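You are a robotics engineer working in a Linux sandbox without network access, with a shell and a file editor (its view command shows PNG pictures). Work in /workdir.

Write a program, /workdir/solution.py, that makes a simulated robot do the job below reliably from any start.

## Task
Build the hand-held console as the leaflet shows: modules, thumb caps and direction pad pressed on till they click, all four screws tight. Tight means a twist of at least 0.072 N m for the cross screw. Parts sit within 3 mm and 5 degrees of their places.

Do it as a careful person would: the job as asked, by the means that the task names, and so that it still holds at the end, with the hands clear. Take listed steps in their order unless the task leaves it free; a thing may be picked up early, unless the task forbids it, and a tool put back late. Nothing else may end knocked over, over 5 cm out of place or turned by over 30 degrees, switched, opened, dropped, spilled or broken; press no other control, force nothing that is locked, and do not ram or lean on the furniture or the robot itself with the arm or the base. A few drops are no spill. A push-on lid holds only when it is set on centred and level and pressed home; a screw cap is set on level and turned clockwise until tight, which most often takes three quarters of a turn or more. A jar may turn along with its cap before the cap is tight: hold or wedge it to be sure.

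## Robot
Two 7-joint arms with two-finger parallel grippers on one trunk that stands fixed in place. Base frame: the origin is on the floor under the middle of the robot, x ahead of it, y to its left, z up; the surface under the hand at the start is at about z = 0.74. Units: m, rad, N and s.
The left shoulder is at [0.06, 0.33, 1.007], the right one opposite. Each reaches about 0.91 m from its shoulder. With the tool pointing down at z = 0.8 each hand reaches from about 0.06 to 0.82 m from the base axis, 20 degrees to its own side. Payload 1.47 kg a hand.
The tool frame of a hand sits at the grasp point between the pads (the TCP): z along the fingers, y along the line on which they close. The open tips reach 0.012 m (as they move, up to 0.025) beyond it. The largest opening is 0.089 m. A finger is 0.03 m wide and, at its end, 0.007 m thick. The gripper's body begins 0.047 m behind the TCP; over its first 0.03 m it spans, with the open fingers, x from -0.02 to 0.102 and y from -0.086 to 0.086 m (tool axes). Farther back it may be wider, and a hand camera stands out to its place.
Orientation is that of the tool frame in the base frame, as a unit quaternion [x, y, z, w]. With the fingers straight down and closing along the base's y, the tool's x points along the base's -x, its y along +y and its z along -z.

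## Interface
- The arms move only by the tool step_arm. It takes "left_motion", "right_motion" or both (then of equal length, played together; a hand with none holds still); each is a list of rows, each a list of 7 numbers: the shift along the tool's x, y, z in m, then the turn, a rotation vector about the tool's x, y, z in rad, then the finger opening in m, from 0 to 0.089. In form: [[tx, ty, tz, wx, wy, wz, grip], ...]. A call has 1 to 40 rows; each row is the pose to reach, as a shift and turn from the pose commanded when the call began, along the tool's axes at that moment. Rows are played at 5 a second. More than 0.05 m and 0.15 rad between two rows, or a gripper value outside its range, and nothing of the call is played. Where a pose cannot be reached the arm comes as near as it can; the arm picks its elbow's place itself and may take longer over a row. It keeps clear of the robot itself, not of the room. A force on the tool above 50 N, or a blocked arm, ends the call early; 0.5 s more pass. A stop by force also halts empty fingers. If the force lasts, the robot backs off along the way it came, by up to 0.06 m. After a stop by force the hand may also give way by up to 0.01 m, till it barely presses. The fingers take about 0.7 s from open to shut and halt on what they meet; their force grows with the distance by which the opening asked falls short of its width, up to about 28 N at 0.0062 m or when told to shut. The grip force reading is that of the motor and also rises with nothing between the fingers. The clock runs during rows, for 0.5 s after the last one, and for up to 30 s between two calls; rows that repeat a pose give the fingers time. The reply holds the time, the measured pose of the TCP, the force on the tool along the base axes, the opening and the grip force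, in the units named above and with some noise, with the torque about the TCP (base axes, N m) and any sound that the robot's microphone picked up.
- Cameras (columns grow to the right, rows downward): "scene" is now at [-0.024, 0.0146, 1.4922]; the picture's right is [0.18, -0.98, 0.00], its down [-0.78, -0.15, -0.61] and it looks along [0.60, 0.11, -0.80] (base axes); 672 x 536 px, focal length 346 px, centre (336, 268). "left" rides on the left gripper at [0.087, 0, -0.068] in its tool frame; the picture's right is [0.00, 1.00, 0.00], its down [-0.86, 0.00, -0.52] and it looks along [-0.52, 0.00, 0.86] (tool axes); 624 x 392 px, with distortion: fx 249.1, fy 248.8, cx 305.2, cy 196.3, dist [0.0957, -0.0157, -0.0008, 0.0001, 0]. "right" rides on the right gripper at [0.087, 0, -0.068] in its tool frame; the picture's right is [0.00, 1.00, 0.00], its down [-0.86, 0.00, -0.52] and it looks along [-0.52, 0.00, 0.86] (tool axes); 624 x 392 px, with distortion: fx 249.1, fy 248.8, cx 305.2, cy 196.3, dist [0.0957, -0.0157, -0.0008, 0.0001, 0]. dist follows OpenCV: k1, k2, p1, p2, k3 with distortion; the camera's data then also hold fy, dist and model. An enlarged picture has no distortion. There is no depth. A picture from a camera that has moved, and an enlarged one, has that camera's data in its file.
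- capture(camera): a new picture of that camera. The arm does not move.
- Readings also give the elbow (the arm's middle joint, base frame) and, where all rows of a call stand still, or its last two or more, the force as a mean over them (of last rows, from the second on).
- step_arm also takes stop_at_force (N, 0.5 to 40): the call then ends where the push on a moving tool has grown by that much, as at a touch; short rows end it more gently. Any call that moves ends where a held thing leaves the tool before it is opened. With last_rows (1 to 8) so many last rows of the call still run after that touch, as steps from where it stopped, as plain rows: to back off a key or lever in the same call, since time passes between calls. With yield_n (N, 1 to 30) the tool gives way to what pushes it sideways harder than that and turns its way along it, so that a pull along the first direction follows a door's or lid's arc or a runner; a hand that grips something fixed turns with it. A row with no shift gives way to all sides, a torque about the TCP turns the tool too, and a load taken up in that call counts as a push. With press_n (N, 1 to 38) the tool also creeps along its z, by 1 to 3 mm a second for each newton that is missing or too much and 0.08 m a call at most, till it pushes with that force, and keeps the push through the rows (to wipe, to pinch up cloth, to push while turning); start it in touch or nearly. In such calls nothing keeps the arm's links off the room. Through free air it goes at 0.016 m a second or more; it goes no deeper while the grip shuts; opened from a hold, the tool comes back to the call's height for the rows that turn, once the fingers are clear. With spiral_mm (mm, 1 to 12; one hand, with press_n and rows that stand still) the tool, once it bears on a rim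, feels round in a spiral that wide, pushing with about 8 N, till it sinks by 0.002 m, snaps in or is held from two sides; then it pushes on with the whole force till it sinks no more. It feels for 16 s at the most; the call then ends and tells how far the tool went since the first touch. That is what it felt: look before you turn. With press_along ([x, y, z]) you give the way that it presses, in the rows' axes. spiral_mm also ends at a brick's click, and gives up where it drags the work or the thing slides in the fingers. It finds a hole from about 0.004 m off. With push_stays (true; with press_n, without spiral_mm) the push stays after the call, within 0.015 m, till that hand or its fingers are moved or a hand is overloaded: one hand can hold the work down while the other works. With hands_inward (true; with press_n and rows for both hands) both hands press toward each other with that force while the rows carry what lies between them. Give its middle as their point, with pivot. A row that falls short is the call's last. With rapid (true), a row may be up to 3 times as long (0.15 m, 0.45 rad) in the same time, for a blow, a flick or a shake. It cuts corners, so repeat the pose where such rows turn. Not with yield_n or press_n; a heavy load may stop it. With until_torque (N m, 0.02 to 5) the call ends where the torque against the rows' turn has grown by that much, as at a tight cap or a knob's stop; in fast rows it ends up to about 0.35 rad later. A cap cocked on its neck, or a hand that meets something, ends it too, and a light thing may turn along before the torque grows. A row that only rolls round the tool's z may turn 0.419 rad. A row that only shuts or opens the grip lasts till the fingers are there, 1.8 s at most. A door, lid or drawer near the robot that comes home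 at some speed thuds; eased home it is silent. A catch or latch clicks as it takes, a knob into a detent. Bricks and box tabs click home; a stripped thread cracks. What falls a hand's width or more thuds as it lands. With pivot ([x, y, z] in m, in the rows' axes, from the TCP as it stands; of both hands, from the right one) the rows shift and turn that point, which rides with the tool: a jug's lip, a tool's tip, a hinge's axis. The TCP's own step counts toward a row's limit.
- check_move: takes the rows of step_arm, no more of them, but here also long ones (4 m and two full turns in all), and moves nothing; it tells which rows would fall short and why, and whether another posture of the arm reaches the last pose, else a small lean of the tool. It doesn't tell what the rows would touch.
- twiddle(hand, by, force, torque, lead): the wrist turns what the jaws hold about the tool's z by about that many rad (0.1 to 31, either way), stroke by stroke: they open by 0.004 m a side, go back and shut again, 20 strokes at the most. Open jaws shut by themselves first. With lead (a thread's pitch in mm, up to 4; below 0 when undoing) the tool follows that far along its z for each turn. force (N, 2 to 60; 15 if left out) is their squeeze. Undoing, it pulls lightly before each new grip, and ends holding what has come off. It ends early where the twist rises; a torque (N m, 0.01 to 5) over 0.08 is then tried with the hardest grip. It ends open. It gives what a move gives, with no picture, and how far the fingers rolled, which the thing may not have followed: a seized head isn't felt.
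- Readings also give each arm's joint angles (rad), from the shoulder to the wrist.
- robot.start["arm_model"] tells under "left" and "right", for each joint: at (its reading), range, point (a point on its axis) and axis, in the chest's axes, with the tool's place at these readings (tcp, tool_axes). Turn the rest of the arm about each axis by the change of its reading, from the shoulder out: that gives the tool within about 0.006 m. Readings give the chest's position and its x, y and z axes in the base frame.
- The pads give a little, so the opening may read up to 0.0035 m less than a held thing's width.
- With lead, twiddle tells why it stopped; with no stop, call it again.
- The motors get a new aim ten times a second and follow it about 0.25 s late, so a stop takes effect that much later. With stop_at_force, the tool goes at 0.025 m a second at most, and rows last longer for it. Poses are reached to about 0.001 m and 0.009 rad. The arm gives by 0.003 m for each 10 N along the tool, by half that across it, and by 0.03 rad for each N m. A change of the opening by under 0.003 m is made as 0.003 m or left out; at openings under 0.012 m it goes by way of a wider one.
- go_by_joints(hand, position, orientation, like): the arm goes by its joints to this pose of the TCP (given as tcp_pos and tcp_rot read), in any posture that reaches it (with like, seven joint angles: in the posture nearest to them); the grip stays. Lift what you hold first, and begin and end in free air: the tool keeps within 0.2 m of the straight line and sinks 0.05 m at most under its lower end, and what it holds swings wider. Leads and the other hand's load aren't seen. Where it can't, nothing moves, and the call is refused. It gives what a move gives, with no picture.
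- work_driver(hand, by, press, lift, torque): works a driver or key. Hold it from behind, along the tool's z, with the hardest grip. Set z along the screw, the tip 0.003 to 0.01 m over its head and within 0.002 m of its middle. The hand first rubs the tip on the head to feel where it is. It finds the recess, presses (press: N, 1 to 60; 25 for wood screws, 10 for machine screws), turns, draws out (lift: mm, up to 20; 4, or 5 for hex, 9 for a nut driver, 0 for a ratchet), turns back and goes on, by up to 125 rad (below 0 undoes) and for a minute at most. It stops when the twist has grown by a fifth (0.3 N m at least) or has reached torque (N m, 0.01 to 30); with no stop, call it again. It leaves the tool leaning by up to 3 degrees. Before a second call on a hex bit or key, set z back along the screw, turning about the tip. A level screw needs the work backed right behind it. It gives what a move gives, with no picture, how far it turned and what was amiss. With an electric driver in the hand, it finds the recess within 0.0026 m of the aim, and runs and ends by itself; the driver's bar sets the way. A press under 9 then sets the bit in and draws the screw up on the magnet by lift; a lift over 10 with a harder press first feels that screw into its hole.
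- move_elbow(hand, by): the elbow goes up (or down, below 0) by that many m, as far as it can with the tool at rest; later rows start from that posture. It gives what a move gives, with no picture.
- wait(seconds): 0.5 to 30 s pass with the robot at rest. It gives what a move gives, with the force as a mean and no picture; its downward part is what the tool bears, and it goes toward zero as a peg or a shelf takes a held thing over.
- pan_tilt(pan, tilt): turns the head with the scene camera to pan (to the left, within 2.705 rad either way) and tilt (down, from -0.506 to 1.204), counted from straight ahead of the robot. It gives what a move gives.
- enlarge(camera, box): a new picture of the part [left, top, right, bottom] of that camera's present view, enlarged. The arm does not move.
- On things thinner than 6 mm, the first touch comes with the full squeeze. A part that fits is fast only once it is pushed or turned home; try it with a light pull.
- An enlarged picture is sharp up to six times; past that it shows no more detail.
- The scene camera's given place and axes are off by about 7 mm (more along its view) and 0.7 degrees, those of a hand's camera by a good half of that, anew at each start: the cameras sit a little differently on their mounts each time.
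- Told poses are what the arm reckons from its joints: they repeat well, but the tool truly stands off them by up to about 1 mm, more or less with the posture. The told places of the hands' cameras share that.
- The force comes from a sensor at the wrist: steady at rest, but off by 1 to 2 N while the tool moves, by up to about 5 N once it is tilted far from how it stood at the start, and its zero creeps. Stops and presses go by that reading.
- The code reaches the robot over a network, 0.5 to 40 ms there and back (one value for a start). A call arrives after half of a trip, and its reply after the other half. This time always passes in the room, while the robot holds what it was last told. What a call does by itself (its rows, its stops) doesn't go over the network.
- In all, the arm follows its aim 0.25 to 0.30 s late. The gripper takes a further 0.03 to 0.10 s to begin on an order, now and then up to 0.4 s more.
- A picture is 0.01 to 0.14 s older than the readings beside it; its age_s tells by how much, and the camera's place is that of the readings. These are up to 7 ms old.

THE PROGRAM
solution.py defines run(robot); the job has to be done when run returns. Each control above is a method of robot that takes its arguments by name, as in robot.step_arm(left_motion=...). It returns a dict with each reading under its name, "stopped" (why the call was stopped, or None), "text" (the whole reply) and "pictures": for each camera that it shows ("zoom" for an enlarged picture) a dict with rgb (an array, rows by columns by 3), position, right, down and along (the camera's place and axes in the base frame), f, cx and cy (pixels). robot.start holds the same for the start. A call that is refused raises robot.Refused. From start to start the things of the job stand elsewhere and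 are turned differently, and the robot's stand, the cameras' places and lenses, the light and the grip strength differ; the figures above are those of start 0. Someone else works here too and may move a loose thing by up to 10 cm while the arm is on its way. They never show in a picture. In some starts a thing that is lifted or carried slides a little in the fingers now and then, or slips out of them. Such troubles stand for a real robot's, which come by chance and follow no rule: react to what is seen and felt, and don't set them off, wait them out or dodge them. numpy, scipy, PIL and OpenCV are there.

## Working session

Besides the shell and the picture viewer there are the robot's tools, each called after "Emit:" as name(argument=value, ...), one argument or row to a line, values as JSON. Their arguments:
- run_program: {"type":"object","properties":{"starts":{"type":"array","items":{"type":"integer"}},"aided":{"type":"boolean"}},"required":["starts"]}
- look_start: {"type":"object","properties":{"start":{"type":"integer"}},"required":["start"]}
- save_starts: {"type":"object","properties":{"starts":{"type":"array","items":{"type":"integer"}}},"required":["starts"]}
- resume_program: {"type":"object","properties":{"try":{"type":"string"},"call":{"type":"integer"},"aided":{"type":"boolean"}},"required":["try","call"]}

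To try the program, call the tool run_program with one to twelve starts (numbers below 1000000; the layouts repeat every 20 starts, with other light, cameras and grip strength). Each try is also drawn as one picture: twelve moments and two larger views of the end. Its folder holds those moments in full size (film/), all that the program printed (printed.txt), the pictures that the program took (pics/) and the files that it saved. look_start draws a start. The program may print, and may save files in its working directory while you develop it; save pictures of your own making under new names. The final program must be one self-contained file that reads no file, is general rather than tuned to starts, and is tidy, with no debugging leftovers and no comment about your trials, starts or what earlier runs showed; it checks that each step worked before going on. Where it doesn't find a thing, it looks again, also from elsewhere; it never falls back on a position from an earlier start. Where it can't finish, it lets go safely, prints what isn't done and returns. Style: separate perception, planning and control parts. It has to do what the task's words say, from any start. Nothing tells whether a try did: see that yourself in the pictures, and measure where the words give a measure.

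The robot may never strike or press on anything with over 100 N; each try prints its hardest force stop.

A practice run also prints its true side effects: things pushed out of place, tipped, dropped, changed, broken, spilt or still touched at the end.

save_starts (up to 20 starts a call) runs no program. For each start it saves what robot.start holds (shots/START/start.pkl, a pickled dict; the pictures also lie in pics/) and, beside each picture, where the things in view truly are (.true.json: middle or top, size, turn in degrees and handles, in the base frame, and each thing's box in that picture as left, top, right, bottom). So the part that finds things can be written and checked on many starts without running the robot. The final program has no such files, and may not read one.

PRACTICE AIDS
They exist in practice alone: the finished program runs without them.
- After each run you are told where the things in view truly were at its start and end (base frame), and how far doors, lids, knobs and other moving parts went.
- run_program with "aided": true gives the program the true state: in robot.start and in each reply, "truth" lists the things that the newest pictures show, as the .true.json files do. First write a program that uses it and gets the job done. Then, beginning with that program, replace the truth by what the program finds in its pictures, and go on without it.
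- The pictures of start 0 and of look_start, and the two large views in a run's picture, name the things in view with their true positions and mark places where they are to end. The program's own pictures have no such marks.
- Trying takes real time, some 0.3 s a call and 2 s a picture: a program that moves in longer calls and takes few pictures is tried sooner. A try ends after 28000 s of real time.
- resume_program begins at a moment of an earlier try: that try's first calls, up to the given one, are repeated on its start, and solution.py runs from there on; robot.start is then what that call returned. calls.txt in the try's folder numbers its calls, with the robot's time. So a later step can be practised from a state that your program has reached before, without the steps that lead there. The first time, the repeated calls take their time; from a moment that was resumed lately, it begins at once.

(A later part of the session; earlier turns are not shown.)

```bash
cd /workdir; cat src/f_control.py
```

```text
# ======================================================================== control

STROKE, MOST_STROKES = 1.5 * np.pi, 12
RUNNING_FORCE, DRIVING_FORCE = 3.5, 7
SNUG_TORQUE, PROOF_TORQUE = 0.06, 0.12


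class Setback(Exception):
    """Something did not go as planned; the step may be tried again."""


class Slip(Setback):
    """A part has left the fingers at about this pose."""

    def __init__(self, shape, pose):
        super().__init__(f"the {shape.name} slipped out of the fingers")
        self.shape, self.pose = shape, pose


class Undone(Exception):
    """A part that had been fitted is no longer in its seat."""

    def __init__(self, step):
        super().__init__(f"the {step.shape.name} is no longer in its place")
        self.step = step


class Camera:
    """Takes enlarged pictures of the place that matters."""

    def __init__(self, robot, name, picture):
        self.robot, self.name = robot, name
        self.focal = float(picture["f"])
        self.centre = np.array([picture["cx"], picture["cy"]])
        self.size = np.array(picture["rgb"].shape[1::-1], float)

    def boxes(self, pose, points, pixel, most):
        """At most so many boxes that cover the points, as near to the wanted pixel size as that allows."""
        local = apply(inverse(pose), points)
        local = local[local[:, 2] > 0.03]
        if not len(local):
            return []
        spots = local[:, :2] / local[:, 2:] * self.focal + self.centre
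        low, high = (np.clip(corner, 0, self.size) for corner in (spots.min(axis=0), spots.max(axis=0)))
        zoom = np.clip(np.median(local[:, 2]) / (self.focal * pixel), 1, 6)
        while True:
            side = self.size / zoom
            counts = np.maximum(np.ceil((high - low - 0.05 * side) / (0.95 * side)), 1).astype(int)
            if counts.prod() <= most or zoom == 1:
                break
            zoom = max(1, zoom * 0.95)
        starts = [np.clip(np.linspace(a, b - s, n) if n > 1 else [(a + b - s) / 2], 0, limit - s)
                  for a, b, s, n, limit in zip(low, high, side, counts, self.size)]
        return [[float(v) for v in (x, y, x + side[0], y + side[1])] for y in starts[1] for x in starts[0]]

    def pictures(self, pose, points, pixel, most):
        return [self.robot.enlarge(camera=self.name, box=box)["pictures"]["zoom"]
                for box in self.boxes(pose, points, pixel, most)]


class Hand:
    """One arm with its gripper and camera. Its pose is reckoned in the same frame as its pictures."""

    def __init__(self, robot, side, room):
        start = robot.start
        self.robot, self.side, self.room = robot, side, room
        self.arm = Kinematics(start["arm_model"][side], frame(np.array(start["chest axes"]).T, start["chest position"]))
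        self.camera = Camera(robot, side, start["pictures"][side])
        self.mount, self.calibrated = np.eye(4), False
        self.bias = np.eye(4)
        self.bench = BENCH
        self.parked = False
        self.load = None
        self.snaps = 0
        self.note(start)
        self.opening = self.width

    def note(self, reply):
        def reading(name):
            return reply[f"{self.side}_{name}"]
        self.reading = frame(Rotation.from_quat(reading("tcp_rot")).as_matrix(), reading("tcp_pos"))
        self.joints = np.array(reading("joint angles"))
        self.force, self.moment = np.array(reading("force")), np.array(reading("moment"))
        self.width = float(reading("grip_width"))
        self.stopped, self.text = reply.get("stopped"), reply.get("text", "")
        self.snaps += any("snap" in line for line in self.text.splitlines() if line.startswith("heard"))

    @property
    def pose(self):
        return frame(self.bias[:3, :3] @ self.reading[:3, :3], self.reading[:3, 3] + self.bias[:3, 3])

    def photograph(self, points, pixel=0.15 * MM, most=1):
        pictures = self.camera.pictures(self.pose @ CAMERA @ self.mount, points, pixel, most)
        views = [View(picture, self.mount) for picture in pictures]
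        if not views:
            raise Setback("the place is out of the camera's sight")
        tool = views[0].told @ inverse(CAMERA)
        self.bias = frame(tool[:3, :3] @ self.reading[:3, :3].T, tool[:3, 3] - self.reading[:3, 3])
        for view in views:
            view.covers = [(gripper_solids(self.width), tool)]
        return views

    def outline(self):
        """Points on the gripper and on what it holds, in the tool frame."""
        points = np.r_[BODY, finger_points(max(self.opening, self.width))]
        return points if self.load is None else np.r_[points, apply(self.load.hold, corners_of(self.load.shape))]

    def lowest_point(self):
        """The height of the finger tips, once the hand has come to rest."""
        self.rest()
        return apply(self.pose, finger_points(self.width))[:, 2].min()

    def check_load(self):
        if self.load is not None and (self.width < self.load.width - 3.5 * MM or "left the" in (self.stopped or "")):
            load, self.load = self.load, None
            raise Slip(load.shape, self.pose @ load.hold)

    def play(self, steps, openings=None, **options):
        """Plays rows, each a shift and turn from the present pose."""
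        openings = openings or [self.opening] * len(steps)
        rows = [[*map(float, step), float(opening)] for step, opening in zip(steps, openings)]
        self.parked = False
        self.note(self.robot.step_arm(**{f"{self.side}_motion": rows}, **options))
        self.check_load()

    def rest(self):
        """Stands still for a moment, which gives a steady force reading."""
        self.play([np.zeros(6)] * 2)
        return self.force

    def glide(self, target, pace=0.02, **options):
        """Goes straight to the target, by at most `pace` in a row. Tells whether it came there unstopped."""
        while True:
            way = untwist(inverse(self.pose) @ target)
            count = int(max(1, np.ceil(np.linalg.norm(way[:3]) / pace), np.ceil(np.linalg.norm(way[3:]) / 0.12)))
            self.play([way * (k + 1) / count for k in range(min(count, 40))], **options)
            if self.stopped or count <= 40:
                return not self.stopped

    def settle(self, target, points=((0, 0, 0.025),), tolerance=0.35 * MM):
        """Corrects the pose until the given points of the tool are over their places.

        The arm does not answer to very small changes, so each correction is made as a little hop.
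        """
        for _ in range(3):
            miss = apply(target, points) - apply(self.pose, points)
            if np.linalg.norm(miss[:, :2], axis=1).max() < tolerance and np.abs(miss[:, 2]).max() < 2 * tolerance:
                break
            over = shift(z=2.6 * MM) @ target
            if np.linalg.norm(untwist(inverse(self.pose) @ over)[3:]) > 0.1:
                self.glide(over)
            self.play([untwist(inverse(self.pose) @ pose) for pose in (over, target)])
            if self.stopped:
                raise Setback("the hand met something")

    def set_fingers(self, opening):
        self.opening = float(np.clip(opening, 0, WIDE_OPEN))
        self.play([np.zeros(6)] * 2)

    def close_on(self, width):
        """Closes by small steps, so that a light part is not flicked away, and then squeezes."""
        steps = np.arange(self.opening - 3.1 * MM, max(width, 12 * MM), -3.1 * MM)
        self.opening = max(0.0, width - 8 * MM)
        self.play([np.zeros(6)] * (len(steps) + 2), [*steps, self.opening, self.opening])

    def raised(self, pose):
        """The pose, lifted until the fingers and their load pass over everything on the bench."""
        return shift(z=max(0.0, ABOVE_ALL - apply(pose, self.outline())[:, 2].min())) @ pose

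    def rise(self):
        above = self.raised(self.pose)
        if above[2, 3] - self.pose[2, 3] > 0.004:
            self.glide(above, 0.015)

    def course(self, goal):
        """Postures that lead to the goal clear of the leaflet and of the things on the bench."""
        points, courses = self.outline(), []
        for back, up in ((0, 0), (0, 0.03), (0.05, 0), (0, 0.07), (0.1, 0), (0.06, 0.07), (0.16, 0.03), (0.12, 0.12)):
            stations = [shift(-back * (pose[0, 3] > 0.5), 0, up) @ pose
                        for pose in (self.pose, goal) if up or (back and pose[0, 3] > 0.5)]
            postures = [self.joints]
            for station in stations + [goal]:
                joints = self.arm.solve(station)
                postures += [] if joints is None else self.arm.route(postures[-1], joints)
            if joints is None:
                raise Setback("the arm does not reach there")
            swept = [apply(self.arm.forward(a + (b - a) * s)[0], points)
                     for a, b in zip(postures, postures[1:]) for s in np.linspace(0, 1, 9)]
            gaps, heights = [self.room.gap(at) for at in swept], [at[:, 2].min() for at in swept]
            lack = max(min(0.02, gaps[0] - 0.002, gaps[-1] - 0.002) - min(gaps),
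                       min(ABOVE_ALL, heights[0], heights[-1]) - 0.009 - min(heights))
            courses.append((lack, postures[1:]))
            if lack < 0:
                break
        return min(courses, key=lambda entry: entry[0])[1]

    def swing(self, goal):
        """Goes by the joints to a pose in free air."""
        postures = self.course(goal)
        self.parked = False
        for joints in postures:
            pose = goal if joints is postures[-1] else self.arm.forward(joints)[0]
            quaternion = Rotation.from_matrix(self.bias[:3, :3].T @ pose[:3, :3]).as_quat()
            try:
                self.note(self.robot.go_by_joints(hand=self.side, position=(pose[:3, 3] - self.bias[:3, 3]).tolist(),
                                                  orientation=quaternion.tolist(), like=joints.tolist()))
            except self.robot.Refused:
                self.glide(pose, 0.03, stop_at_force=10)
                if np.linalg.norm(self.pose[:3, 3] - pose[:3, 3]) > 0.005:
                    self.arm.barred.append(goal)
                    raise Setback("the arm finds no way there") from None
            self.check_load()
            if self.stopped:
                raise Setback(f"the arm was stopped ({self.stopped})")

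    def travel(self, target):
        """Rises, crosses over to the target and comes down to it."""
        self.rise()
        above = self.raised(target)
        way = untwist(inverse(self.pose) @ above)
        if np.linalg.norm(way[:3]) < 0.13 and np.linalg.norm(way[3:]) < 0.4:
            self.glide(above, 0.03)
        else:
            self.swing(above)
        if above[2, 3] - target[2, 3] > 1 * MM and not self.glide(target, 0.01, stop_at_force=5):
            raise Setback("the hand met something on its way down")

    def park(self):
        """Takes the arm out of the other's way and out of the head camera's sight."""
        if not self.parked:
            side = np.sign(self.arm.shoulder[1])
            place = (0.2, side * 0.68, 1.0) if self.load is None else (0.45, side * 0.6, 0.98)
            self.travel(flat(*place, side * 1.2) @ DOWN)
            self.parked = True

    def feel_down(self, distance, force=3.0, pace=0.6 * MM):
        """Goes down slowly until it touches. Tells whether it did."""
        return not self.glide(shift(z=-distance) @ self.pose, pace, stop_at_force=force)

    def feel_in(self):
        """Feels round in a small spiral until what it holds sinks in, and pushes that on."""
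        self.play([np.zeros(6)] * 7, press_n=12, spiral_mm=2.5)

    def tug(self, free):
        """Pulls lightly at what it holds, given the force that this gave in free air. Tells whether it was caught."""
        start = self.pose
        self.glide(shift(z=2.2 * MM) @ start)
        pull = free[2] - min(self.force[2], self.rest()[2])
        print("tug", pull)
        if pull > 1.8:
            self.glide(start, 0.6 * MM)
        return pull > 1.8

    def press(self, forces):
        """Pushes along the tool, harder each time until something snaps, and eases off. Tells whether it snapped."""
        snaps = self.snaps
        for force in forces:
            self.play([np.zeros(6)] * 7, press_n=force, yield_n=1)
            if self.snaps > snaps:
                break
        for lighter in (25, 15, 8, 3, 1):
            if lighter < force:
                self.play([np.zeros(6)] * 5, press_n=lighter, yield_n=1)
        return self.snaps > snaps

    def roll(self, tip, angle, back=0.0, **options):
        """Draws back along the tool, and turns it about the line through the tip of what it holds."""
        count = int(np.ceil(abs(angle) / (0.36 if "rapid" in options else 0.14)))
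        turns = np.r_[0, 0, 0, np.linspace(0, angle, count + 1)]
        self.play([np.r_[0, 0, -back, 0, 0, turn] for turn in turns], pivot=tip.tolist(), **options)

    def drive(self, tip, seated):
        """Turns the screw under the screwdriver's tip, stroke by stroke. Tells whether it has become tight.

        The press is light until the tip is near the height `seated`. It gives up where the screw stops sinking.
        """
        sense = np.sign(self.arm.forward(self.joints)[2][6] @ self.pose[:3, 2])
        self.roll(tip, -STROKE / 2 - sense * self.joints[6], rapid=True)
        idle, heights = self.moment, []
        for _ in range(MOST_STROKES):
            force = RUNNING_FORCE if heights and heights[-1] > 2.5 * MM else DRIVING_FORCE
            self.roll(tip, STROKE, press_n=force, until_torque=SNUG_TORQUE)
            if self.stopped:
                return "torque" in self.stopped and self.bears_twist(tip, idle)
            heights.append(apply(self.pose, tip)[2] - seated)
            stalled = len(heights) > 3 and heights[-1] > heights[-4] - 0.5 * MM
            if stalled or not -7 * MM < heights[-1] < min(heights) + 1.2 * MM:
                break
            self.roll(tip, -STROKE, back=4.5 * MM + 0.6 * MM * force, rapid=True)
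        return False

    def bears_twist(self, tip, idle):
        """Turns the pressed screwdriver on by little steps, giving way to what pushes its tip aside.

        Tells whether the screw holds against the proof torque, given the moment that the wrist read in free air.
        """
        relief, twists = np.zeros(3), [0.0]
        for _ in range(16):
            self.play([np.r_[relief, 0, 0, 0.04]] * 4, press_n=DRIVING_FORCE + 1, pivot=tip.tolist())
            twists.append(self.moment[2] - idle[2])
            if np.mean(twists[-2:]) > PROOF_TORQUE:
                print("twists", np.array(twists) * 1e3)
                return True
            relief = np.cross(UP, self.moment - idle) @ self.pose[:3, :3] * [4 * MM, 4 * MM, 0]
        return False

    def withdraw(self):
        """Draws straight back from what the fingers have let go of, and rises."""
        self.glide(self.pose @ shift(z=-0.012), 3 * MM)
        self.rise()

    def let_go(self, opening):
        self.load = None
        self.set_fingers(opening)


class Load:
    """A part between the fingers: its pose in the tool frame, the opening that it gives, and how it was taken."""

    def __init__(self, shape, hold, width, grip=None, source=None):
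        self.shape, self.hold, self.width, self.grip, self.source = shape, hold, width, grip, source
```

```bash
cd /workdir; sed -n 1,380p src/g_job.py
```

```text
# ======================================================================== the job: looking

class Lookout:
    """Moves the cameras to where they are needed, and keeps what they have shown."""

    def __init__(self, robot, hands, room, console, planner):
        self.robot, self.hands, self.room, self.console, self.planner = robot, hands, room, console, planner
        self.head = Camera(robot, "scene", robot.start["pictures"]["scene"])
        self.survey = None
        self.taken, self.refuted, self.landmarks, self.last_seen = [], [], [], {}

    def use(self, hand):
        for other in self.hands:
            if other is not hand:
                other.park()
        return hand

    def look_over_bench(self, pan=0.1):
        for hand in self.hands:
            hand.park()
        self.robot.pan_tilt(pan=pan, tilt=0.88)
        mount = head_mount(self.landmarks)
        camera = View(self.robot.capture(camera="scene")["pictures"]["scene"], mount).camera
        area = np.array([(x, y, BENCH) for x in (0.2, 0.94) for y in (-0.5, 0.7)])
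        pictures = self.head.pictures(camera, area, 0.7 * MM, 8)
        self.survey = Survey([View(picture, mount) for picture in pictures], BENCH)
        self.taken = []
        foot = self.survey.leaflet()
        if foot is not None:
            self.room.foot, self.room.half_width = shift(-0.004 if len(self.landmarks) > 3 else -0.009) @ foot, 0.225

    def candidates(self, shape):
        survey = self.survey
        points = survey.plan.points
        allowed = (points[..., 0] < 0.9) & (points[..., 1] < 0.6) & (points[..., 1] > -0.47)
        allowed &= ~survey.covered_by(LEAFLET, shift(0.02) @ self.room.foot, 0.012)
        for hand in self.hands:
            sight = np.cross(hand.arm.shoulder - survey.plan.eye, unit(points - survey.plan.eye))
            allowed &= np.linalg.norm(sight, axis=2) > SHOULDER_RADIUS
        if self.console.pose is not None and shape is not BACK:
            allowed &= ~survey.covered_by(BACK, self.console.pose, 0)
        for place in [place for kind, place in self.taken if kind is shape]:
            allowed &= ~survey.covered_by(shape, place, 8 * MM)
        rated = [(rating * 0.4 ** sum(kind is shape and apart(pose, place) < 0.015 for kind, place in self.refuted), pose)
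                 for rating, pose in survey.candidates(shape, allowed)]
        return [pose for _, pose in sorted(rated, key=lambda entry: -entry[0])]

    def as_surveyed(self, shape, pose):
        """Where the head camera shows a part that a hand's camera has found at this pose."""
        return track(shape, flat(*pose[:2, 3], BENCH, yaw_of(pose)), self.survey.views, 0.03).pose

    def hover_over(self, point, distance):
        """Brings a hand's camera over the point. Returns the hand, or None where none gets there."""
        way = self.planner.viewpoint(point, distance, self.hands)
        if np.isinf(way.cost):
            return None
        hand = self.use(way.hand)
        hand.rise()
        if hand.load is None:
            hand.opening = WIDE_OPEN
        hand.travel(way.goal)
        if hand.load is None and hand.width < WIDE_OPEN - 0.005:
            hand.set_fingers(WIDE_OPEN)
        return hand

    def inspect(self, shape, guess, doubt, astray=False):
        """Looks closely for the part near a guessed pose. Returns None where it is not there.

        A part that has gone `astray` may lie askew, in the console or on top of something; that takes two looks.
        """
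        area = square_round(shift(z=0.025 * astray) @ guess, shape.radius + doubt)
        hand = self.hover_over(area.mean(axis=0), max(0.19, 1.9 * (shape.radius + doubt)))
        if hand is None:
            return None
        step, leaning = float(np.clip(shape.radius / 60, 0.35 * MM, 1.5 * MM)), leaning_of(shape, astray)
        wide = hand.photograph(area, step / 2, 2)
        rests = shape.rests if hand.calibrated else np.linspace(-0.008, 0.008, 4)
        if astray:
            rests = np.array([0, PLATE]) if shape is LYING_SCREW else np.linspace(0, PLATE, 8)
            hand.travel(self.planner.first_within_reach(
                hand, [hand.pose @ shift(*aside) for aside in ((0, 0.045), (0, -0.045), (0.04, 0))]))
            wide += hand.photograph(area, step / 2, 2)
        rated = recognise(shape, wide, guess[:2, 3] - doubt, guess[:2, 3] + doubt, hand.bench + rests, step, leaning)
        poses = [result.pose for rating, result in rated if rating > 0.3 and not self.console.holds(shape, result.pose)]
        if not poses:
            return None
        views = hand.photograph(bounds(shape, poses[0], 0.004), 0.15 * MM, 3) + (wide if astray else [])
        rating, result = best_turn(shape, poses[0], views, step, leaning)
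        if rating < 0.55:
            return None
        on_bench = not self.console.beneath(result.pose)
        return Found(shape, result.pose, Clutter(wide, shape, result.pose, hand.bench) if on_bench else None)

    def find_console(self):
        """Looks for the console round its last place, first from afar and then closely. A fallen part may hide it."""
        shell = self.console.top_shell()
        before = self.console.pose_of(shell)
        guesses = search(shell, self.survey.views, before[:2, 3] - 0.13, before[:2, 3] + 0.13, before[2, 3], 2.5 * MM,
                         yaw_of(before) + np.arange(-1.5, 1.5, 0.02), 2)
        for _, guess in guesses[:1] + [(0, levelled(before))] + guesses[1:]:
            hand = self.hover_over(guess[:3, 3], 0.26)
            if hand is not None:
                views = hand.photograph(bounds(shell, guess, 0.025), 0.3 * MM, 3)
                result = track(shell, guess, views, 0.025, self.console.blockers(but=shell))
                if result.quality > 0.55:
                    self.console.correct(shell, result.pose)
                    break

    def search_console(self, shape):
        """Looks for a part that has fallen into the console or onto it."""
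        looks = (self.inspect(shape, self.console.pose @ shift(x), 0.052, astray=True) for x in (0, -0.078, 0.078))
        return next(filter(None, looks), None) if self.console.fitted else None

    def find_again(self, shape, place):
        """Looks for a part that has lain, or has left the fingers, about there."""
        place = flat(*place[:2, 3], BENCH, yaw_of(place))
        found = None if self.console.beneath(place) else self.inspect(shape, place, 0.03)
        found = found or self.inspect(shape, place, 0.035, astray=True)
        return found or (self.search_console(shape) if self.console.beneath(place, 0.03) else None)

    def find_on_bench(self, shape):
        """Looks over the bench, with the head turned several ways, until a close look confirms the part."""
        for pan in (-0.15, 0.35, 0.1):
            for guess in self.candidates(shape)[:3]:
                found = self.inspect(shape, guess, 0.045 if shape is BACK else 0.028)
                if found is not None:
                    view = self.survey.views[0]
                    if shape.radius > 0.012:
                        self.landmarks.append((view.told, apply(inverse(view.camera), guess[:3, 3]), found.pose[:3, 3]))
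                    return found
                self.refuted.append((shape, guess))
            self.look_over_bench(pan)
        return None

    def find(self, shape):
        """Finds a loose part, wherever it is."""
        place = self.last_seen.pop(shape, None)
        found = None if place is None else self.find_again(shape, place)
        if found is None:
            if place is not None or (shape is LYING_SCREW and any(kind is not shape for kind, _ in self.taken)):
                self.look_over_bench()
            found = self.find_on_bench(shape) or self.search_console(shape)
        if found is None:
            raise Setback(f"no {shape.name} is to be seen")
        return found

    def calibrate(self, hand, pose):
        """Finds how the hand's camera sits, by looking at the back shell from many sides. Returns the shell's pose."""
        self.use(hand).set_fingers(WIDE_OPEN)
        poses = self.planner.calibration_poses(hand, pose)
        if len(poses) < 3:
            raise Setback("the back shell cannot be seen from enough sides")
        sightings = []
        for tool in poses:
            try:
                hand.travel(tool)
            except Setback:
                continue
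            views = hand.photograph(bounds(BACK, pose, 0.008), 0.2 * MM, 3)
            doubt = 0.014 if len(sightings) < 3 else 0.005
            result = track(BACK, pose, views, doubt, rises=np.arange(0.001 - doubt, doubt, 0.004))
            result = fit(BACK, result.pose, views, [0.005] * 3 + [0.02] * 3, np.array([1.5, 1, 0.6, 0.4]) * MM)
            if result.quality > 0.7:
                sightings.append((views[0].told, hand.mount, result))
                hand.mount, pose, misses = camera_mount(sightings)
        if len(sightings) < min(5, len(poses)) or np.median(misses) > 1.2 * MM:
            hand.mount = np.eye(4)
            raise Setback("the looks at the back shell do not agree")
        hand.bench, hand.calibrated = pose[2, 3], True
        return pose

    def sight_loose(self, hand, shape, pose):
        """Measures a part that lies within a few millimetres of the pose. Returns its pose and the pictures."""
        views = hand.photograph(bounds(shape, pose, 0.008), most=2)
        blockers = self.console.blockers()
        if tilt_of(pose) > 0.06:
            result = settle_fit(shape, pose, views, 0.003, 0.06, blockers)
        else:
            result = track(shape, levelled(pose), views, 0.006, blockers)
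        if result.quality < 0.5:
            raise Setback(f"the {shape.name} is no longer where it was")
        return result.pose, views

    def sight_again(self, hand, shape, pose, earlier):
        """Sharpens a part's pose by a second look from another place."""
        views = hand.photograph(bounds(shape, pose, 0.003), most=2)
        blockers = self.console.blockers()
        pose = settle_fit(shape, pose, earlier + views, 1 * MM, 0.02, blockers).pose
        if settle_fit(shape, pose, views, 0.6 * MM, blockers=blockers).quality < 0.4:
            raise Setback(f"the {shape.name} is no longer where it was")
        return pose

    def sight_load(self, hand, sure=True):
        """Measures how the part sits between the fingers. Unless it has to be `sure`, a poor look is let pass."""
        load = hand.load
        views = hand.photograph(bounds(load.shape, hand.pose @ load.hold, 0.005), most=3)
        result = held_fit(load.shape, load.hold, hand.pose, views)
        if result.quality >= 0.45:
            load.hold = inverse(hand.pose) @ result.pose
        elif sure:
            raise Setback(f"the {load.shape.name} does not sit in the fingers as it should")

    def sight_offered(self, hand, giver, driver, from_behind):
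        """Measures where the screwdriver is that the other hand holds out at about this pose."""
        views = hand.photograph(bounds(LYING_DRIVER, driver @ inverse(LYING_DRIVER.own), 0.005), most=3)
        for view in views:
            view.covers.append((gripper_solids(giver.width), giver.pose))
        if from_behind:
            result = blade_fit(driver, views, 6 * MM, swinging=False)
        else:
            result = fit(DRIVER, driver, views, [0.003] * 3 + [0.005, 0.005, 1e-4], np.geomspace(5 * MM, 0.6 * MM, 6))
        if result.quality < 0.45:
            raise Setback("the screwdriver is not where the other hand holds it out")
        return result.pose

    def photograph_seat(self, hand, step):
        seat = self.console.pose @ step.seat
        reach = max(0.05, step.shape.radius + 0.015)
        points = bounds(step.guide, self.console.pose_of(step.guide), 0.003)
        views = hand.photograph(seat[:3, 3] + np.clip(points - seat[:3, 3], -reach, reach), most=3)
        if hand.load is not None:
            for view in views:
                view.covers.append((hand.load.shape.solids, hand.pose @ hand.load.hold))
        return views

    def sight_console(self, guide, views, doubt):
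        """Corrects the console's pose by one of its parts."""
        before, blockers = self.console.pose_of(guide), self.console.blockers(but=guide)
        if doubt > 1.5 * MM:
            result = track(guide, levelled(before), views, doubt, blockers)
        else:
            result = settle_fit(guide, before, views, doubt, 0.004, blockers)
        if result.quality < 0.45:
            raise Setback("the console is no longer where it was")
        self.console.correct(guide, result.pose)

    def sight_seated(self, hand, step):
        """Looks from two places whether the part is in its seat. Returns its pose, or else None."""
        console, body = self.console, step.shape.body
        tool, views = hand.pose, []
        hand.opening = WIDE_OPEN
        for backs in ((0,), (0.07, 0.04, 0.02, -0.03)):
            hand.travel(self.planner.first_within_reach(hand, [shift(z=0.015) @ tool @ shift(-back) for back in backs]))
            views += hand.photograph(bounds(body, console.pose @ step.seat, 0.03), most=2)
        if body is not FRONT:
            blockers = console.blockers(but=step.guide) + [(body.solids, console.pose @ step.seat)]
            guide = track(step.guide, levelled(console.pose_of(step.guide)), views, 0.008, blockers)
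            if guide.quality < 0.45:
                return None
            console.correct(step.guide, guide.pose)
        result = seated_fit(body, console.pose @ step.seat, views, console.blockers(), step.slack)
        miss = untwist(inverse(console.pose @ step.seat) @ result.pose)
        print("seated", body.name, miss * 1e3, round(result.quality, 2))
        level = miss[2] < step.slack + 1 * MM and np.linalg.norm(miss[3:5]) < (0.2 if body is SCREW else 0.07)
        return result.pose if result.quality > 0.5 and level and np.linalg.norm(miss[:2]) < 2.8 * MM else None

    def recheck_seat(self, step):
        """Looks whether a part that was last seen near its seat has ended in it. Returns the hand that looked, and the pose."""
        seat, place = self.console.pose @ step.seat, self.last_seen.get(step.shape)
        if place is None or apart(place, seat) > 0.04:
            return None, None
        hand = self.hover_over(seat[:3, 3], max(0.17, 1.7 * step.shape.radius))
        return hand, None if hand is None else self.sight_seated(hand, step)

    def sight_blade(self, hand, doubt=6 * MM):
        """Measures how the screwdriver that is held from behind sits in the hand."""
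        own = hand.load.hold @ LYING_DRIVER.own
        views = hand.photograph(square_round(hand.pose @ own @ shift(z=DRIVER_TIP), 0.025), 0.1 * MM)
        result = blade_fit(hand.pose @ own, views, doubt, swinging=True)
        if result.quality < 0.5:
            raise Setback("the screwdriver does not sit in the fingers as it should")
        hand.load.hold = inverse(hand.pose) @ result.pose @ inverse(LYING_DRIVER.own)


# ======================================================================== the job: handling

class Handler:
    """Takes things up, lays them down and passes the screwdriver from hand to hand."""

    def __init__(self, planner, lookout):
        self.planner, self.lookout = planner, lookout

    def pick(self, shape, way):
        """Takes the part, after a last look from the side of the fingers and from just above it."""
        hand, grip, lookout = way.hand, way.grip, self.lookout
        lookout.last_seen[shape] = way.start
        lookout.use(hand).rise()
        hand.opening = grip.opening
        lift = shift(z=max(0.0, shape.size[2] - grip.tips) + 0.012)
        hand.travel(self.planner.first_within_reach(
            hand, [lift @ way.start @ grip.tool @ shift(-back, 0, -0.02) for back in (0.05, 0.025, 0)]))
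        if abs(hand.width - grip.opening) > 3 * MM:
            hand.set_fingers(grip.opening)
        pose, views = lookout.sight_loose(hand, shape, way.start)
        hand.travel(lift @ pose @ grip.tool)
        pose = lookout.sight_again(hand, shape, pose, views)
        grasp = pose @ grip.tool
        self.planner.failed_grasps.append(grasp)
        if grip.slant:
            lift = shift(*-lift[2, 3] / abs(grasp[2, 2]) * grasp[:3, 2])
        hand.settle(lift @ grasp, tolerance=0.5 * MM)
        touches = not hand.glide(grasp, 1.5 * MM, stop_at_force=3.5)
        if hand.pose[2, 3] - grasp[2, 3] > max(1.2 * MM, 3.2 * MM - grip.tips) and touches:
            raise Setback(f"the fingers met something beside the {shape.name}")
        if shape is LYING_SCREW and (touches or hand.feel_down(4 * MM)):
            pose, touches = shift(z=hand.lowest_point() - pose[2, 3]) @ pose, True
        if touches:
            hand.glide(shift(z=1 * MM) @ hand.pose)
        else:
            hand.settle(grasp, tolerance=0.7 * MM)
        hand.close_on(grip.width)
        least = SHANK_WIDTH if shape is LYING_SCREW and grip.slant > 0.2 else grip.width
        if not least - 3.6 * MM < hand.width < grip.width + 2.5 * MM:
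            raise Setback(f"the fingers did not close on the {shape.name}")
        hold, width = inverse(hand.pose) @ pose, hand.width
        hold[1, 3] = inverse(grip.tool)[1, 3]
        if not hand.glide(shift(z=0.006) @ hand.pose, 2 * MM, stop_at_force=8):
            raise Setback(f"the {shape.name} does not come away")
        self.planner.failed_grasps.pop()
        hand.load = Load(shape, hold, width, grip, pose)
        lookout.taken.append((shape, pose))
        hand.check_load()
        hand.rise()

    def put_down(self, hand, pose):
        """Sets the held part on the bench."""
        load = hand.load
        pose = flat(*pose[:2, 3], hand.bench, yaw_of(pose))
        self.lookout.use(hand).travel(hand.raised(pose @ inverse(load.hold)))
        self.lookout.sight_load(hand, sure=False)
        hand.travel(shift(z=0.02) @ pose @ inverse(load.hold))
        hand.feel_down(0.024, pace=1 * MM)
        self.lookout.last_seen[load.shape] = hand.pose @ load.hold
        hand.let_go(load.grip.opening)
        hand.withdraw()

    def pass_over(self, giver, taker, driver, tool, width):
        """Passes the screwdriver, which the giver holds at the pose `driver`, to a hand that takes it at `tool`."""
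        taker.opening = width + 0.028
        taker.travel(driver @ tool @ shift(z=-0.1))
        taker.set_fingers(taker.opening)
        try:
            for back in (0.1, 0.06):
                taker.glide(driver @ tool @ shift(z=-back), 0.01)
                driver = self.lookout.sight_offered(taker, giver, driver, from_behind=tool is FROM_BEHIND)
            if not taker.glide(driver @ tool, 0.005, stop_at_force=4):
                raise Setback("the hand met something as it reached for the screwdriver")
            taker.set_fingers(0)
            if abs(taker.width - width) > 4 * MM:
                raise Setback("the fingers did not close on the screwdriver")
        except Setback:
            taker.let_go(width + 0.028)
            taker.glide(taker.pose @ shift(z=-0.09), 0.01)
            raise
        hold = inverse(taker.pose) @ driver @ inverse(LYING_DRIVER.own)
        load = Load(LYING_DRIVER, hold, taker.width, giver.load.grip, giver.load.source)
        giver.let_go(giver.width + 0.025)
        giver.glide(giver.pose @ shift(z=-0.08), 0.01)
        taker.load = load
        giver.park()


class Fitter:
    """Brings parts to their seats in the console."""

    NUDGES = [(0, 0), (0, 0), (0.9, 0), (-0.9, 0), (0, 0.7), (0, -0.7)]

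    def __init__(self, console, planner, lookout, handler):
        self.console, self.planner, self.lookout, self.handler = console, planner, lookout, handler
        self.snaps_before = {}

    def snaps(self):
        return sum(hand.snaps for hand in self.planner.hands)

    def unclicked(self, step):
        return bool(step.forces) and self.snaps() == self.snaps_before[step]

    def fetch(self, step):
        """Takes up the step's part so that it can be fitted, by way of a place on the bench if need be."""
```

```bash
cd /workdir; sed -n 380,701p src/g_job.py
```

```text
        """Takes up the step's part so that it can be fitted, by way of a place on the bench if need be."""
        for last in (False, False, True):
            found = self.lookout.find(step.shape)
            way = self.planner.to_seat(step, found)
            if way.cost > 4 and not last:
                self.lookout.look_over_bench()
                relay = self.planner.to_relay(step, found, self.lookout.survey)
                if relay.cost + 1 < way.cost:
                    self.handler.pick(step.shape, relay)
                    self.handler.put_down(relay.hand, relay.goal)
                    continue
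            if np.isinf(way.cost):
                self.lookout.refuted.append((step.shape, found.pose))
                raise Setback(f"no hand can bring the {step.shape.name} to its place")
            self.handler.pick(step.shape, way)
            return way

    def offer(self, hand, step, seat):
        """Brings the held part close over its seat, measuring both on the way. Returns the tool's pose at the seat."""
        def target():
            return self.console.pose @ seat @ inverse(hand.load.hold)
        lookout = self.lookout
        asides = {FRONT: [(0, 0.1), (0, -0.1), (0, 0.06), (0, -0.06)], LYING_SCREW: [(0, 0, -0.03)]}.get(
            step.shape, [(-0.06, 0), (-0.04, 0), (-0.02, 0)])
        hand.travel(self.planner.first_within_reach(
            hand, [shift(z=step.entry + 0.03) @ target() @ shift(*aside) for aside in asides + [(0, 0)]]))
        lookout.sight_load(hand)
        views = lookout.photograph_seat(hand, step)
        lookout.sight_console(step.guide, views, 0.006)
        hand.travel(shift(z=step.entry + 0.005) @ target())
        lookout.sight_load(hand)
        lookout.sight_console(step.guide, views + lookout.photograph_seat(hand, step), 0.8 * MM)
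        return target()

    def lower(self, hand, step, target):
        """Lowers the held part until it rests. Tells whether it went in."""
        def short():
            return hand.pose[2, 3] - target[2, 3]
        free, is_screw = hand.rest(), step.shape is LYING_SCREW
        leading = apply(LYING_SCREW.own, [(0, 0, SCREW_TIP)]) if is_screw else corners_of(step.shape)[::2] * 0.7
        hand.settle(shift(z=step.entry + 0.0025) @ target, apply(hand.load.hold, leading))
        for attempt in range(3):
            before = short()
            if not (step.snug and attempt):
                hand.feel_down(before + (-0.003 if step.shape is FRONT else 0.0015), *((1.5, 0.4 * MM) if is_screw else ()))
            if step.snug:
                hand.feel_in()
            hand.rest()
            print("short by", round(1e3 * short(), 2))
            if short() < step.slack or before - short() < 0.4 * MM:
                break
        return short() < step.slack or hand.tug(free)

    def press_home(self, hand, step, pose):
        """Presses on the part's top with the shut fingers."""
        crown = apply(pose, step.crown)
        tool = flat(*crown, yaw_of(hand.pose)) @ DOWN @ shift(z=-finger_reach(0))
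        hand.set_fingers(0)
        hand.travel(shift(z=0.006) @ tool)
        hand.feel_down(0.014)
        hand.press((10, 18, 26, 34))
        hand.withdraw()

    def bring(self, step):
        """Fetches the part and leaves it in its seat. Returns the hand and the part's pose."""
        way = self.fetch(step)
        hand, seat = way.hand, inverse(self.console.pose) @ way.goal
        self.snaps_before[step] = self.snaps()
        across = (seat @ way.grip.tool)[:3, 1]
        nudges = [shift(*(x * np.cross(UP, across) + y * across) * MM) for x, y in self.NUDGES]
        if not any(self.lower(hand, step, self.offer(hand, step, nudge @ seat)) for nudge in nudges):
            hand.arm.barred.append(hand.pose)
            raise Setback(f"the {step.shape.name} does not go into its place")
        if self.unclicked(step):
            hand.press(step.forces)
        pose = self.lookout.last_seen[step.shape] = hand.pose @ hand.load.hold
        hand.let_go(way.grip.width + 7 * MM)
        hand.withdraw()
        return hand, pose

    def install(self, step):
        """Fits the step's part. One that an earlier try has left in its seat stays there, unless it would not click."""
        hand, pose = self.lookout.recheck_seat(step) if step in self.snaps_before else (None, None)
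        if pose is None:
            hand, pose = self.bring(step)
        if self.unclicked(step):
            self.press_home(hand, step, pose)
        if self.unclicked(step):
            del self.snaps_before[step]
            raise Setback(f"the {step.shape.name} does not click home")
        if self.lookout.sight_seated(hand, step) is None:
            raise Setback(f"the {step.shape.name} does not sit in its place")
        self.console.fitted.append((step.shape.body, step.seat))
        self.lookout.last_seen.pop(step.shape)


class Fastener:
    """Works with the screwdriver. One hand takes it by the neck, the other takes it over from behind and drives."""

    def __init__(self, hands, console, planner, lookout, handler):
        self.hands, self.console, self.planner, self.lookout, self.handler = hands, console, planner, lookout, handler
        self.home = self.beside = self.driving = None
        self.begun = set()

    def holder(self):
        return next((hand for hand in self.hands if hand.load is not None and hand.load.shape is LYING_DRIVER), None)

    def pick_up(self, hands, home):
        """Takes the screwdriver from the bench with one of the hands, so that it can be laid at its `home`."""
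        found = self.lookout.find(LYING_DRIVER)
        self.home = found.pose if self.home is None else self.home
        way = self.planner.choose(found, [(0, self.home if home else found.pose)], LOOSE_GRIPS[LYING_DRIVER],
                                  self.planner.bench_cost, hands)
        if np.isinf(way.cost):
            raise Setback("no hand reaches the screwdriver")
        self.handler.pick(LYING_DRIVER, way)
        way.hand.set_fingers(0)

    def take_from_behind(self):
        """Returns the hand that drives, with the screwdriver in it."""
        if self.holder() is None:
            self.driving = self.planner.driving_hand()
            self.pick_up([hand for hand in self.hands if hand is not self.driving], home=False)
        giver = self.holder()
        if giver is not self.driving:
            self.lookout.use(giver)
            self.lookout.sight_load(giver)
            self.beside = inverse(spun(giver.load.hold @ LYING_DRIVER.own, UP))
            giver.travel(self.planner.meeting(giver, self.driving, self.beside) @ self.beside)
            self.lookout.sight_load(giver)
            driver = spun(giver.pose @ giver.load.hold @ LYING_DRIVER.own, giver.pose[:3, 2])
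            self.handler.pass_over(giver, self.driving, driver, FROM_BEHIND, HANDLE_WIDTH)
        return self.lookout.use(self.driving)

    def hover(self, hand, step, x, y, height):
        """Brings the tip over a point of the console, measuring both on the way."""
        def target(rise):
            point = apply(self.console.pose, (x, y, height + rise))
            way = self.planner.upright(hand, point, tip_of(hand.load))
            if np.isinf(way.cost):
                raise Setback("the screwdriver does not reach the screw")
            return way.goal
        for rise, doubt, play in ((0.014, 0.008, 6 * MM), (0.002, 0.003, 0)):
            hand.travel(target(rise))
            self.lookout.sight_console(FRONT, self.lookout.photograph_seat(hand, step), doubt)
            self.lookout.sight_blade(hand, play)
        hand.settle(target(0), [tip_of(hand.load)], 0.6 * MM)

    def feel_plate(self, hand, step):
        """Touches the front shell beside the screw. Returns the height of the tip at the touch."""
        self.hover(hand, step, step.seat[0, 3] * 0.87, step.seat[1, 3], PLATE + 0.009)
        hand.rest()
        if not hand.feel_down(0.02, 2):
            raise Setback("the screwdriver's tip does not meet the front shell")
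        touch = apply(hand.pose, tip_of(hand.load))
        error = apply(inverse(self.console.pose), touch)[2] - PLATE
        hand.load.hold = shift(z=error) @ hand.load.hold
        hand.glide(shift(z=0.017) @ hand.pose, 3 * MM)
        return touch[2] - error

    def tighten(self, step):
        """Drives a screw until it bears the proof torque. The tip in a seated screw is level with the shell's face."""
        def height():
            return apply(hand.pose, tip_of(hand.load))[2] - plate
        hand = self.take_from_behind()
        plate = self.feel_plate(hand, step)
        self.hover(hand, step, *step.seat[:2, 3], PLATE + 0.014)
        hand.rest()
        on_head = hand.feel_down(height() + 1.5 * MM, 2)
        print("head at", round(height() * 1e3, 1))
        beside = height() < 2.5 * MM and step not in self.begun
        hand.glide(shift(z=0.006) @ hand.pose, 3 * MM)
        if not on_head:
            raise Undone(step)
        if beside:
            raise Setback("the screwdriver's tip misses the screw")
        self.begun.add(step)
        tight = hand.drive(tip_of(hand.load), plate)
        seated = height() < 2.6 * MM
        print("driven", tight, round(height() * 1e3, 1), tip_of(hand.load) * 1e3)
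        hand.roll(tip_of(hand.load), -0.1, back=3 * MM)
        hand.glide(shift(z=0.025) @ hand.pose, 3 * MM)
        if not (tight and seated):
            raise Setback("the screw is not driven home")

    def put_back(self):
        if self.holder() is None:
            self.pick_up(self.hands, home=True)
        elif self.holder() is self.driving and self.beside is not None:
            giver, taker = self.driving, next(hand for hand in self.hands if hand is not self.driving)
            self.lookout.use(giver).travel(self.planner.meeting(taker, giver, self.beside) @ FROM_BEHIND)
            self.lookout.sight_blade(giver)
            driver = spun(giver.pose @ giver.load.hold @ LYING_DRIVER.own, giver.pose[:3, 0])
            self.handler.pass_over(giver, taker, driver, self.beside, giver.load.grip.width + 1 * MM)
            own = taker.load.hold @ LYING_DRIVER.own
            wanted = inverse(taker.load.grip.tool) @ LYING_DRIVER.own
            taker.load.hold = spun(own, wanted[:3, 0]) @ inverse(LYING_DRIVER.own)
        self.beside = None
        self.handler.put_down(self.holder(), self.home)
        found = self.lookout.find(LYING_DRIVER)
        if apart(found.pose, self.home) > 0.025 or abs(wrap(yaw_of(found.pose) - yaw_of(self.home))) > 0.3:
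            raise Setback("the screwdriver does not lie in its place")


# ======================================================================== the job: the order of work

class Workshop:
    """Builds the console step by step, and takes stock and tries again after a setback."""

    TRIES = 5

    def __init__(self, robot):
        self.robot = robot
        room = Room()
        self.hands = [Hand(robot, side, room) for side in ("left", "right")]
        self.console = Console()
        self.planner = Planner(self.hands, room, self.console)
        self.lookout = Lookout(robot, self.hands, room, self.console, self.planner)
        self.handler = Handler(self.planner, self.lookout)
        self.fitter = Fitter(self.console, self.planner, self.lookout, self.handler)
        self.fastener = Fastener(self.hands, self.console, self.planner, self.lookout, self.handler)

    def set_up(self):
        """Learns how the cameras sit, and lays the back shell where both hands can work on it."""
        lookout, (left, right) = self.lookout, self.hands
        self.console.pose, self.console.fitted = None, []
        if lookout.survey is None:
            lookout.look_over_bench()
        found = lookout.find(BACK)
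        if not left.calibrated:
            found.pose = lookout.calibrate(left, found.pose)
        seen_at = lookout.as_surveyed(BACK, found.pose)
        spot = work_spot(lookout.survey, seen_at, [hand.arm.shoulder for hand in self.hands])
        if not np.allclose(spot, levelled(seen_at)):
            spot = flat(*(spot[:3, 3] + found.pose[:3, 3] - seen_at[:3, 3]),
                        yaw_of(found.pose) + wrap(yaw_of(spot) - yaw_of(seen_at)))
            way = self.planner.choose(found, [(0, spot)], LOOSE_GRIPS[BACK], self.planner.bench_cost, [left])
            if np.isfinite(way.cost):
                self.handler.pick(BACK, way)
                self.handler.put_down(left, spot)
                found = lookout.find(BACK)
        self.console.pose = lookout.calibrate(right, found.pose)
        self.console.fitted = [(BACK, np.eye(4))]
        lookout.look_over_bench()

    def fitting(self, steps):
        return [(f"fit the {step.shape.name}", self.fitter.install, [step]) for step in steps]

    def driver_back(self):
        return "put the screwdriver back", self.fastener.put_back, []

    def tasks(self):
        """What is to be done, in the leaflet's order: each a name, an action and its arguments."""
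        return ([("lay out the back shell", self.set_up, [])] + self.fitting(INNER_STEPS + SCREW_STEPS)
                + [("tighten a screw", self.fastener.tighten, [step]) for step in SCREW_STEPS]
                + [self.driver_back()] + self.fitting(OUTER_STEPS))

    def clear_hands(self):
        """Opens fingers that hold nothing to be kept, and lifts both hands."""
        for hand in self.hands:
            if not hand.parked:
                if hand.load is None:
                    hand.set_fingers(max(hand.opening, hand.width + 8 * MM))
                    hand.withdraw()
                hand.rise()

    def take_stock(self):
        """Looks at the bench and the console afresh, and lays a held part aside."""
        self.clear_hands()
        self.lookout.look_over_bench()
        if self.console.pose is not None:
            self.lookout.find_console()
        for hand in self.hands:
            if hand.load is not None and hand.load.shape is not LYING_DRIVER:
                self.handler.put_down(hand, self.planner.aside(hand, self.lookout.survey))

    def persist(self, action, arguments):
        """Tells whether the action succeeded within a few tries."""
        for hand in self.hands:
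            hand.arm.barred.clear()
        for attempt in range(self.TRIES):
            try:
                if attempt:
                    self.take_stock()
                action(*arguments)
                return True
            except (Setback, self.robot.Refused) as trouble:
                print(f"setback: {trouble}")
                if isinstance(trouble, Slip):
                    self.lookout.last_seen[trouble.shape] = trouble.pose
        return False

    def work_through(self, tasks):
        """Does the tasks in turn, fitting anew a part that has left its seat. Returns those that are not done."""
        for _ in range(self.TRIES):
            try:
                while tasks and self.persist(*tasks[0][1:]):
                    tasks = tasks[1:]
                break
            except Undone as undone:
                print(f"setback: {undone}")
                self.console.remove(undone.step)
                self.lookout.last_seen[undone.step.shape] = self.console.pose @ undone.step.seat
                tasks = [self.driver_back()] + self.fitting([undone.step]) + tasks
        return tasks

    def stand_down(self):
        """Lays down whatever is still held and takes the hands clear."""
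        if self.fastener.holder() is not None:
            self.persist(self.fastener.put_back, [])
        if any(hand.load is not None for hand in self.hands):
            self.persist(self.take_stock, [])
        self.persist(self.clear_hands, [])
        for hand in self.hands:
            self.persist(hand.park, [])


def run(robot):
    shop = Workshop(robot)
    left_over = shop.work_through(shop.tasks())
    shop.stand_down()
    print("Not done: " + "; ".join(name for name, _, _ in left_over) if left_over else "The console is built.")
```

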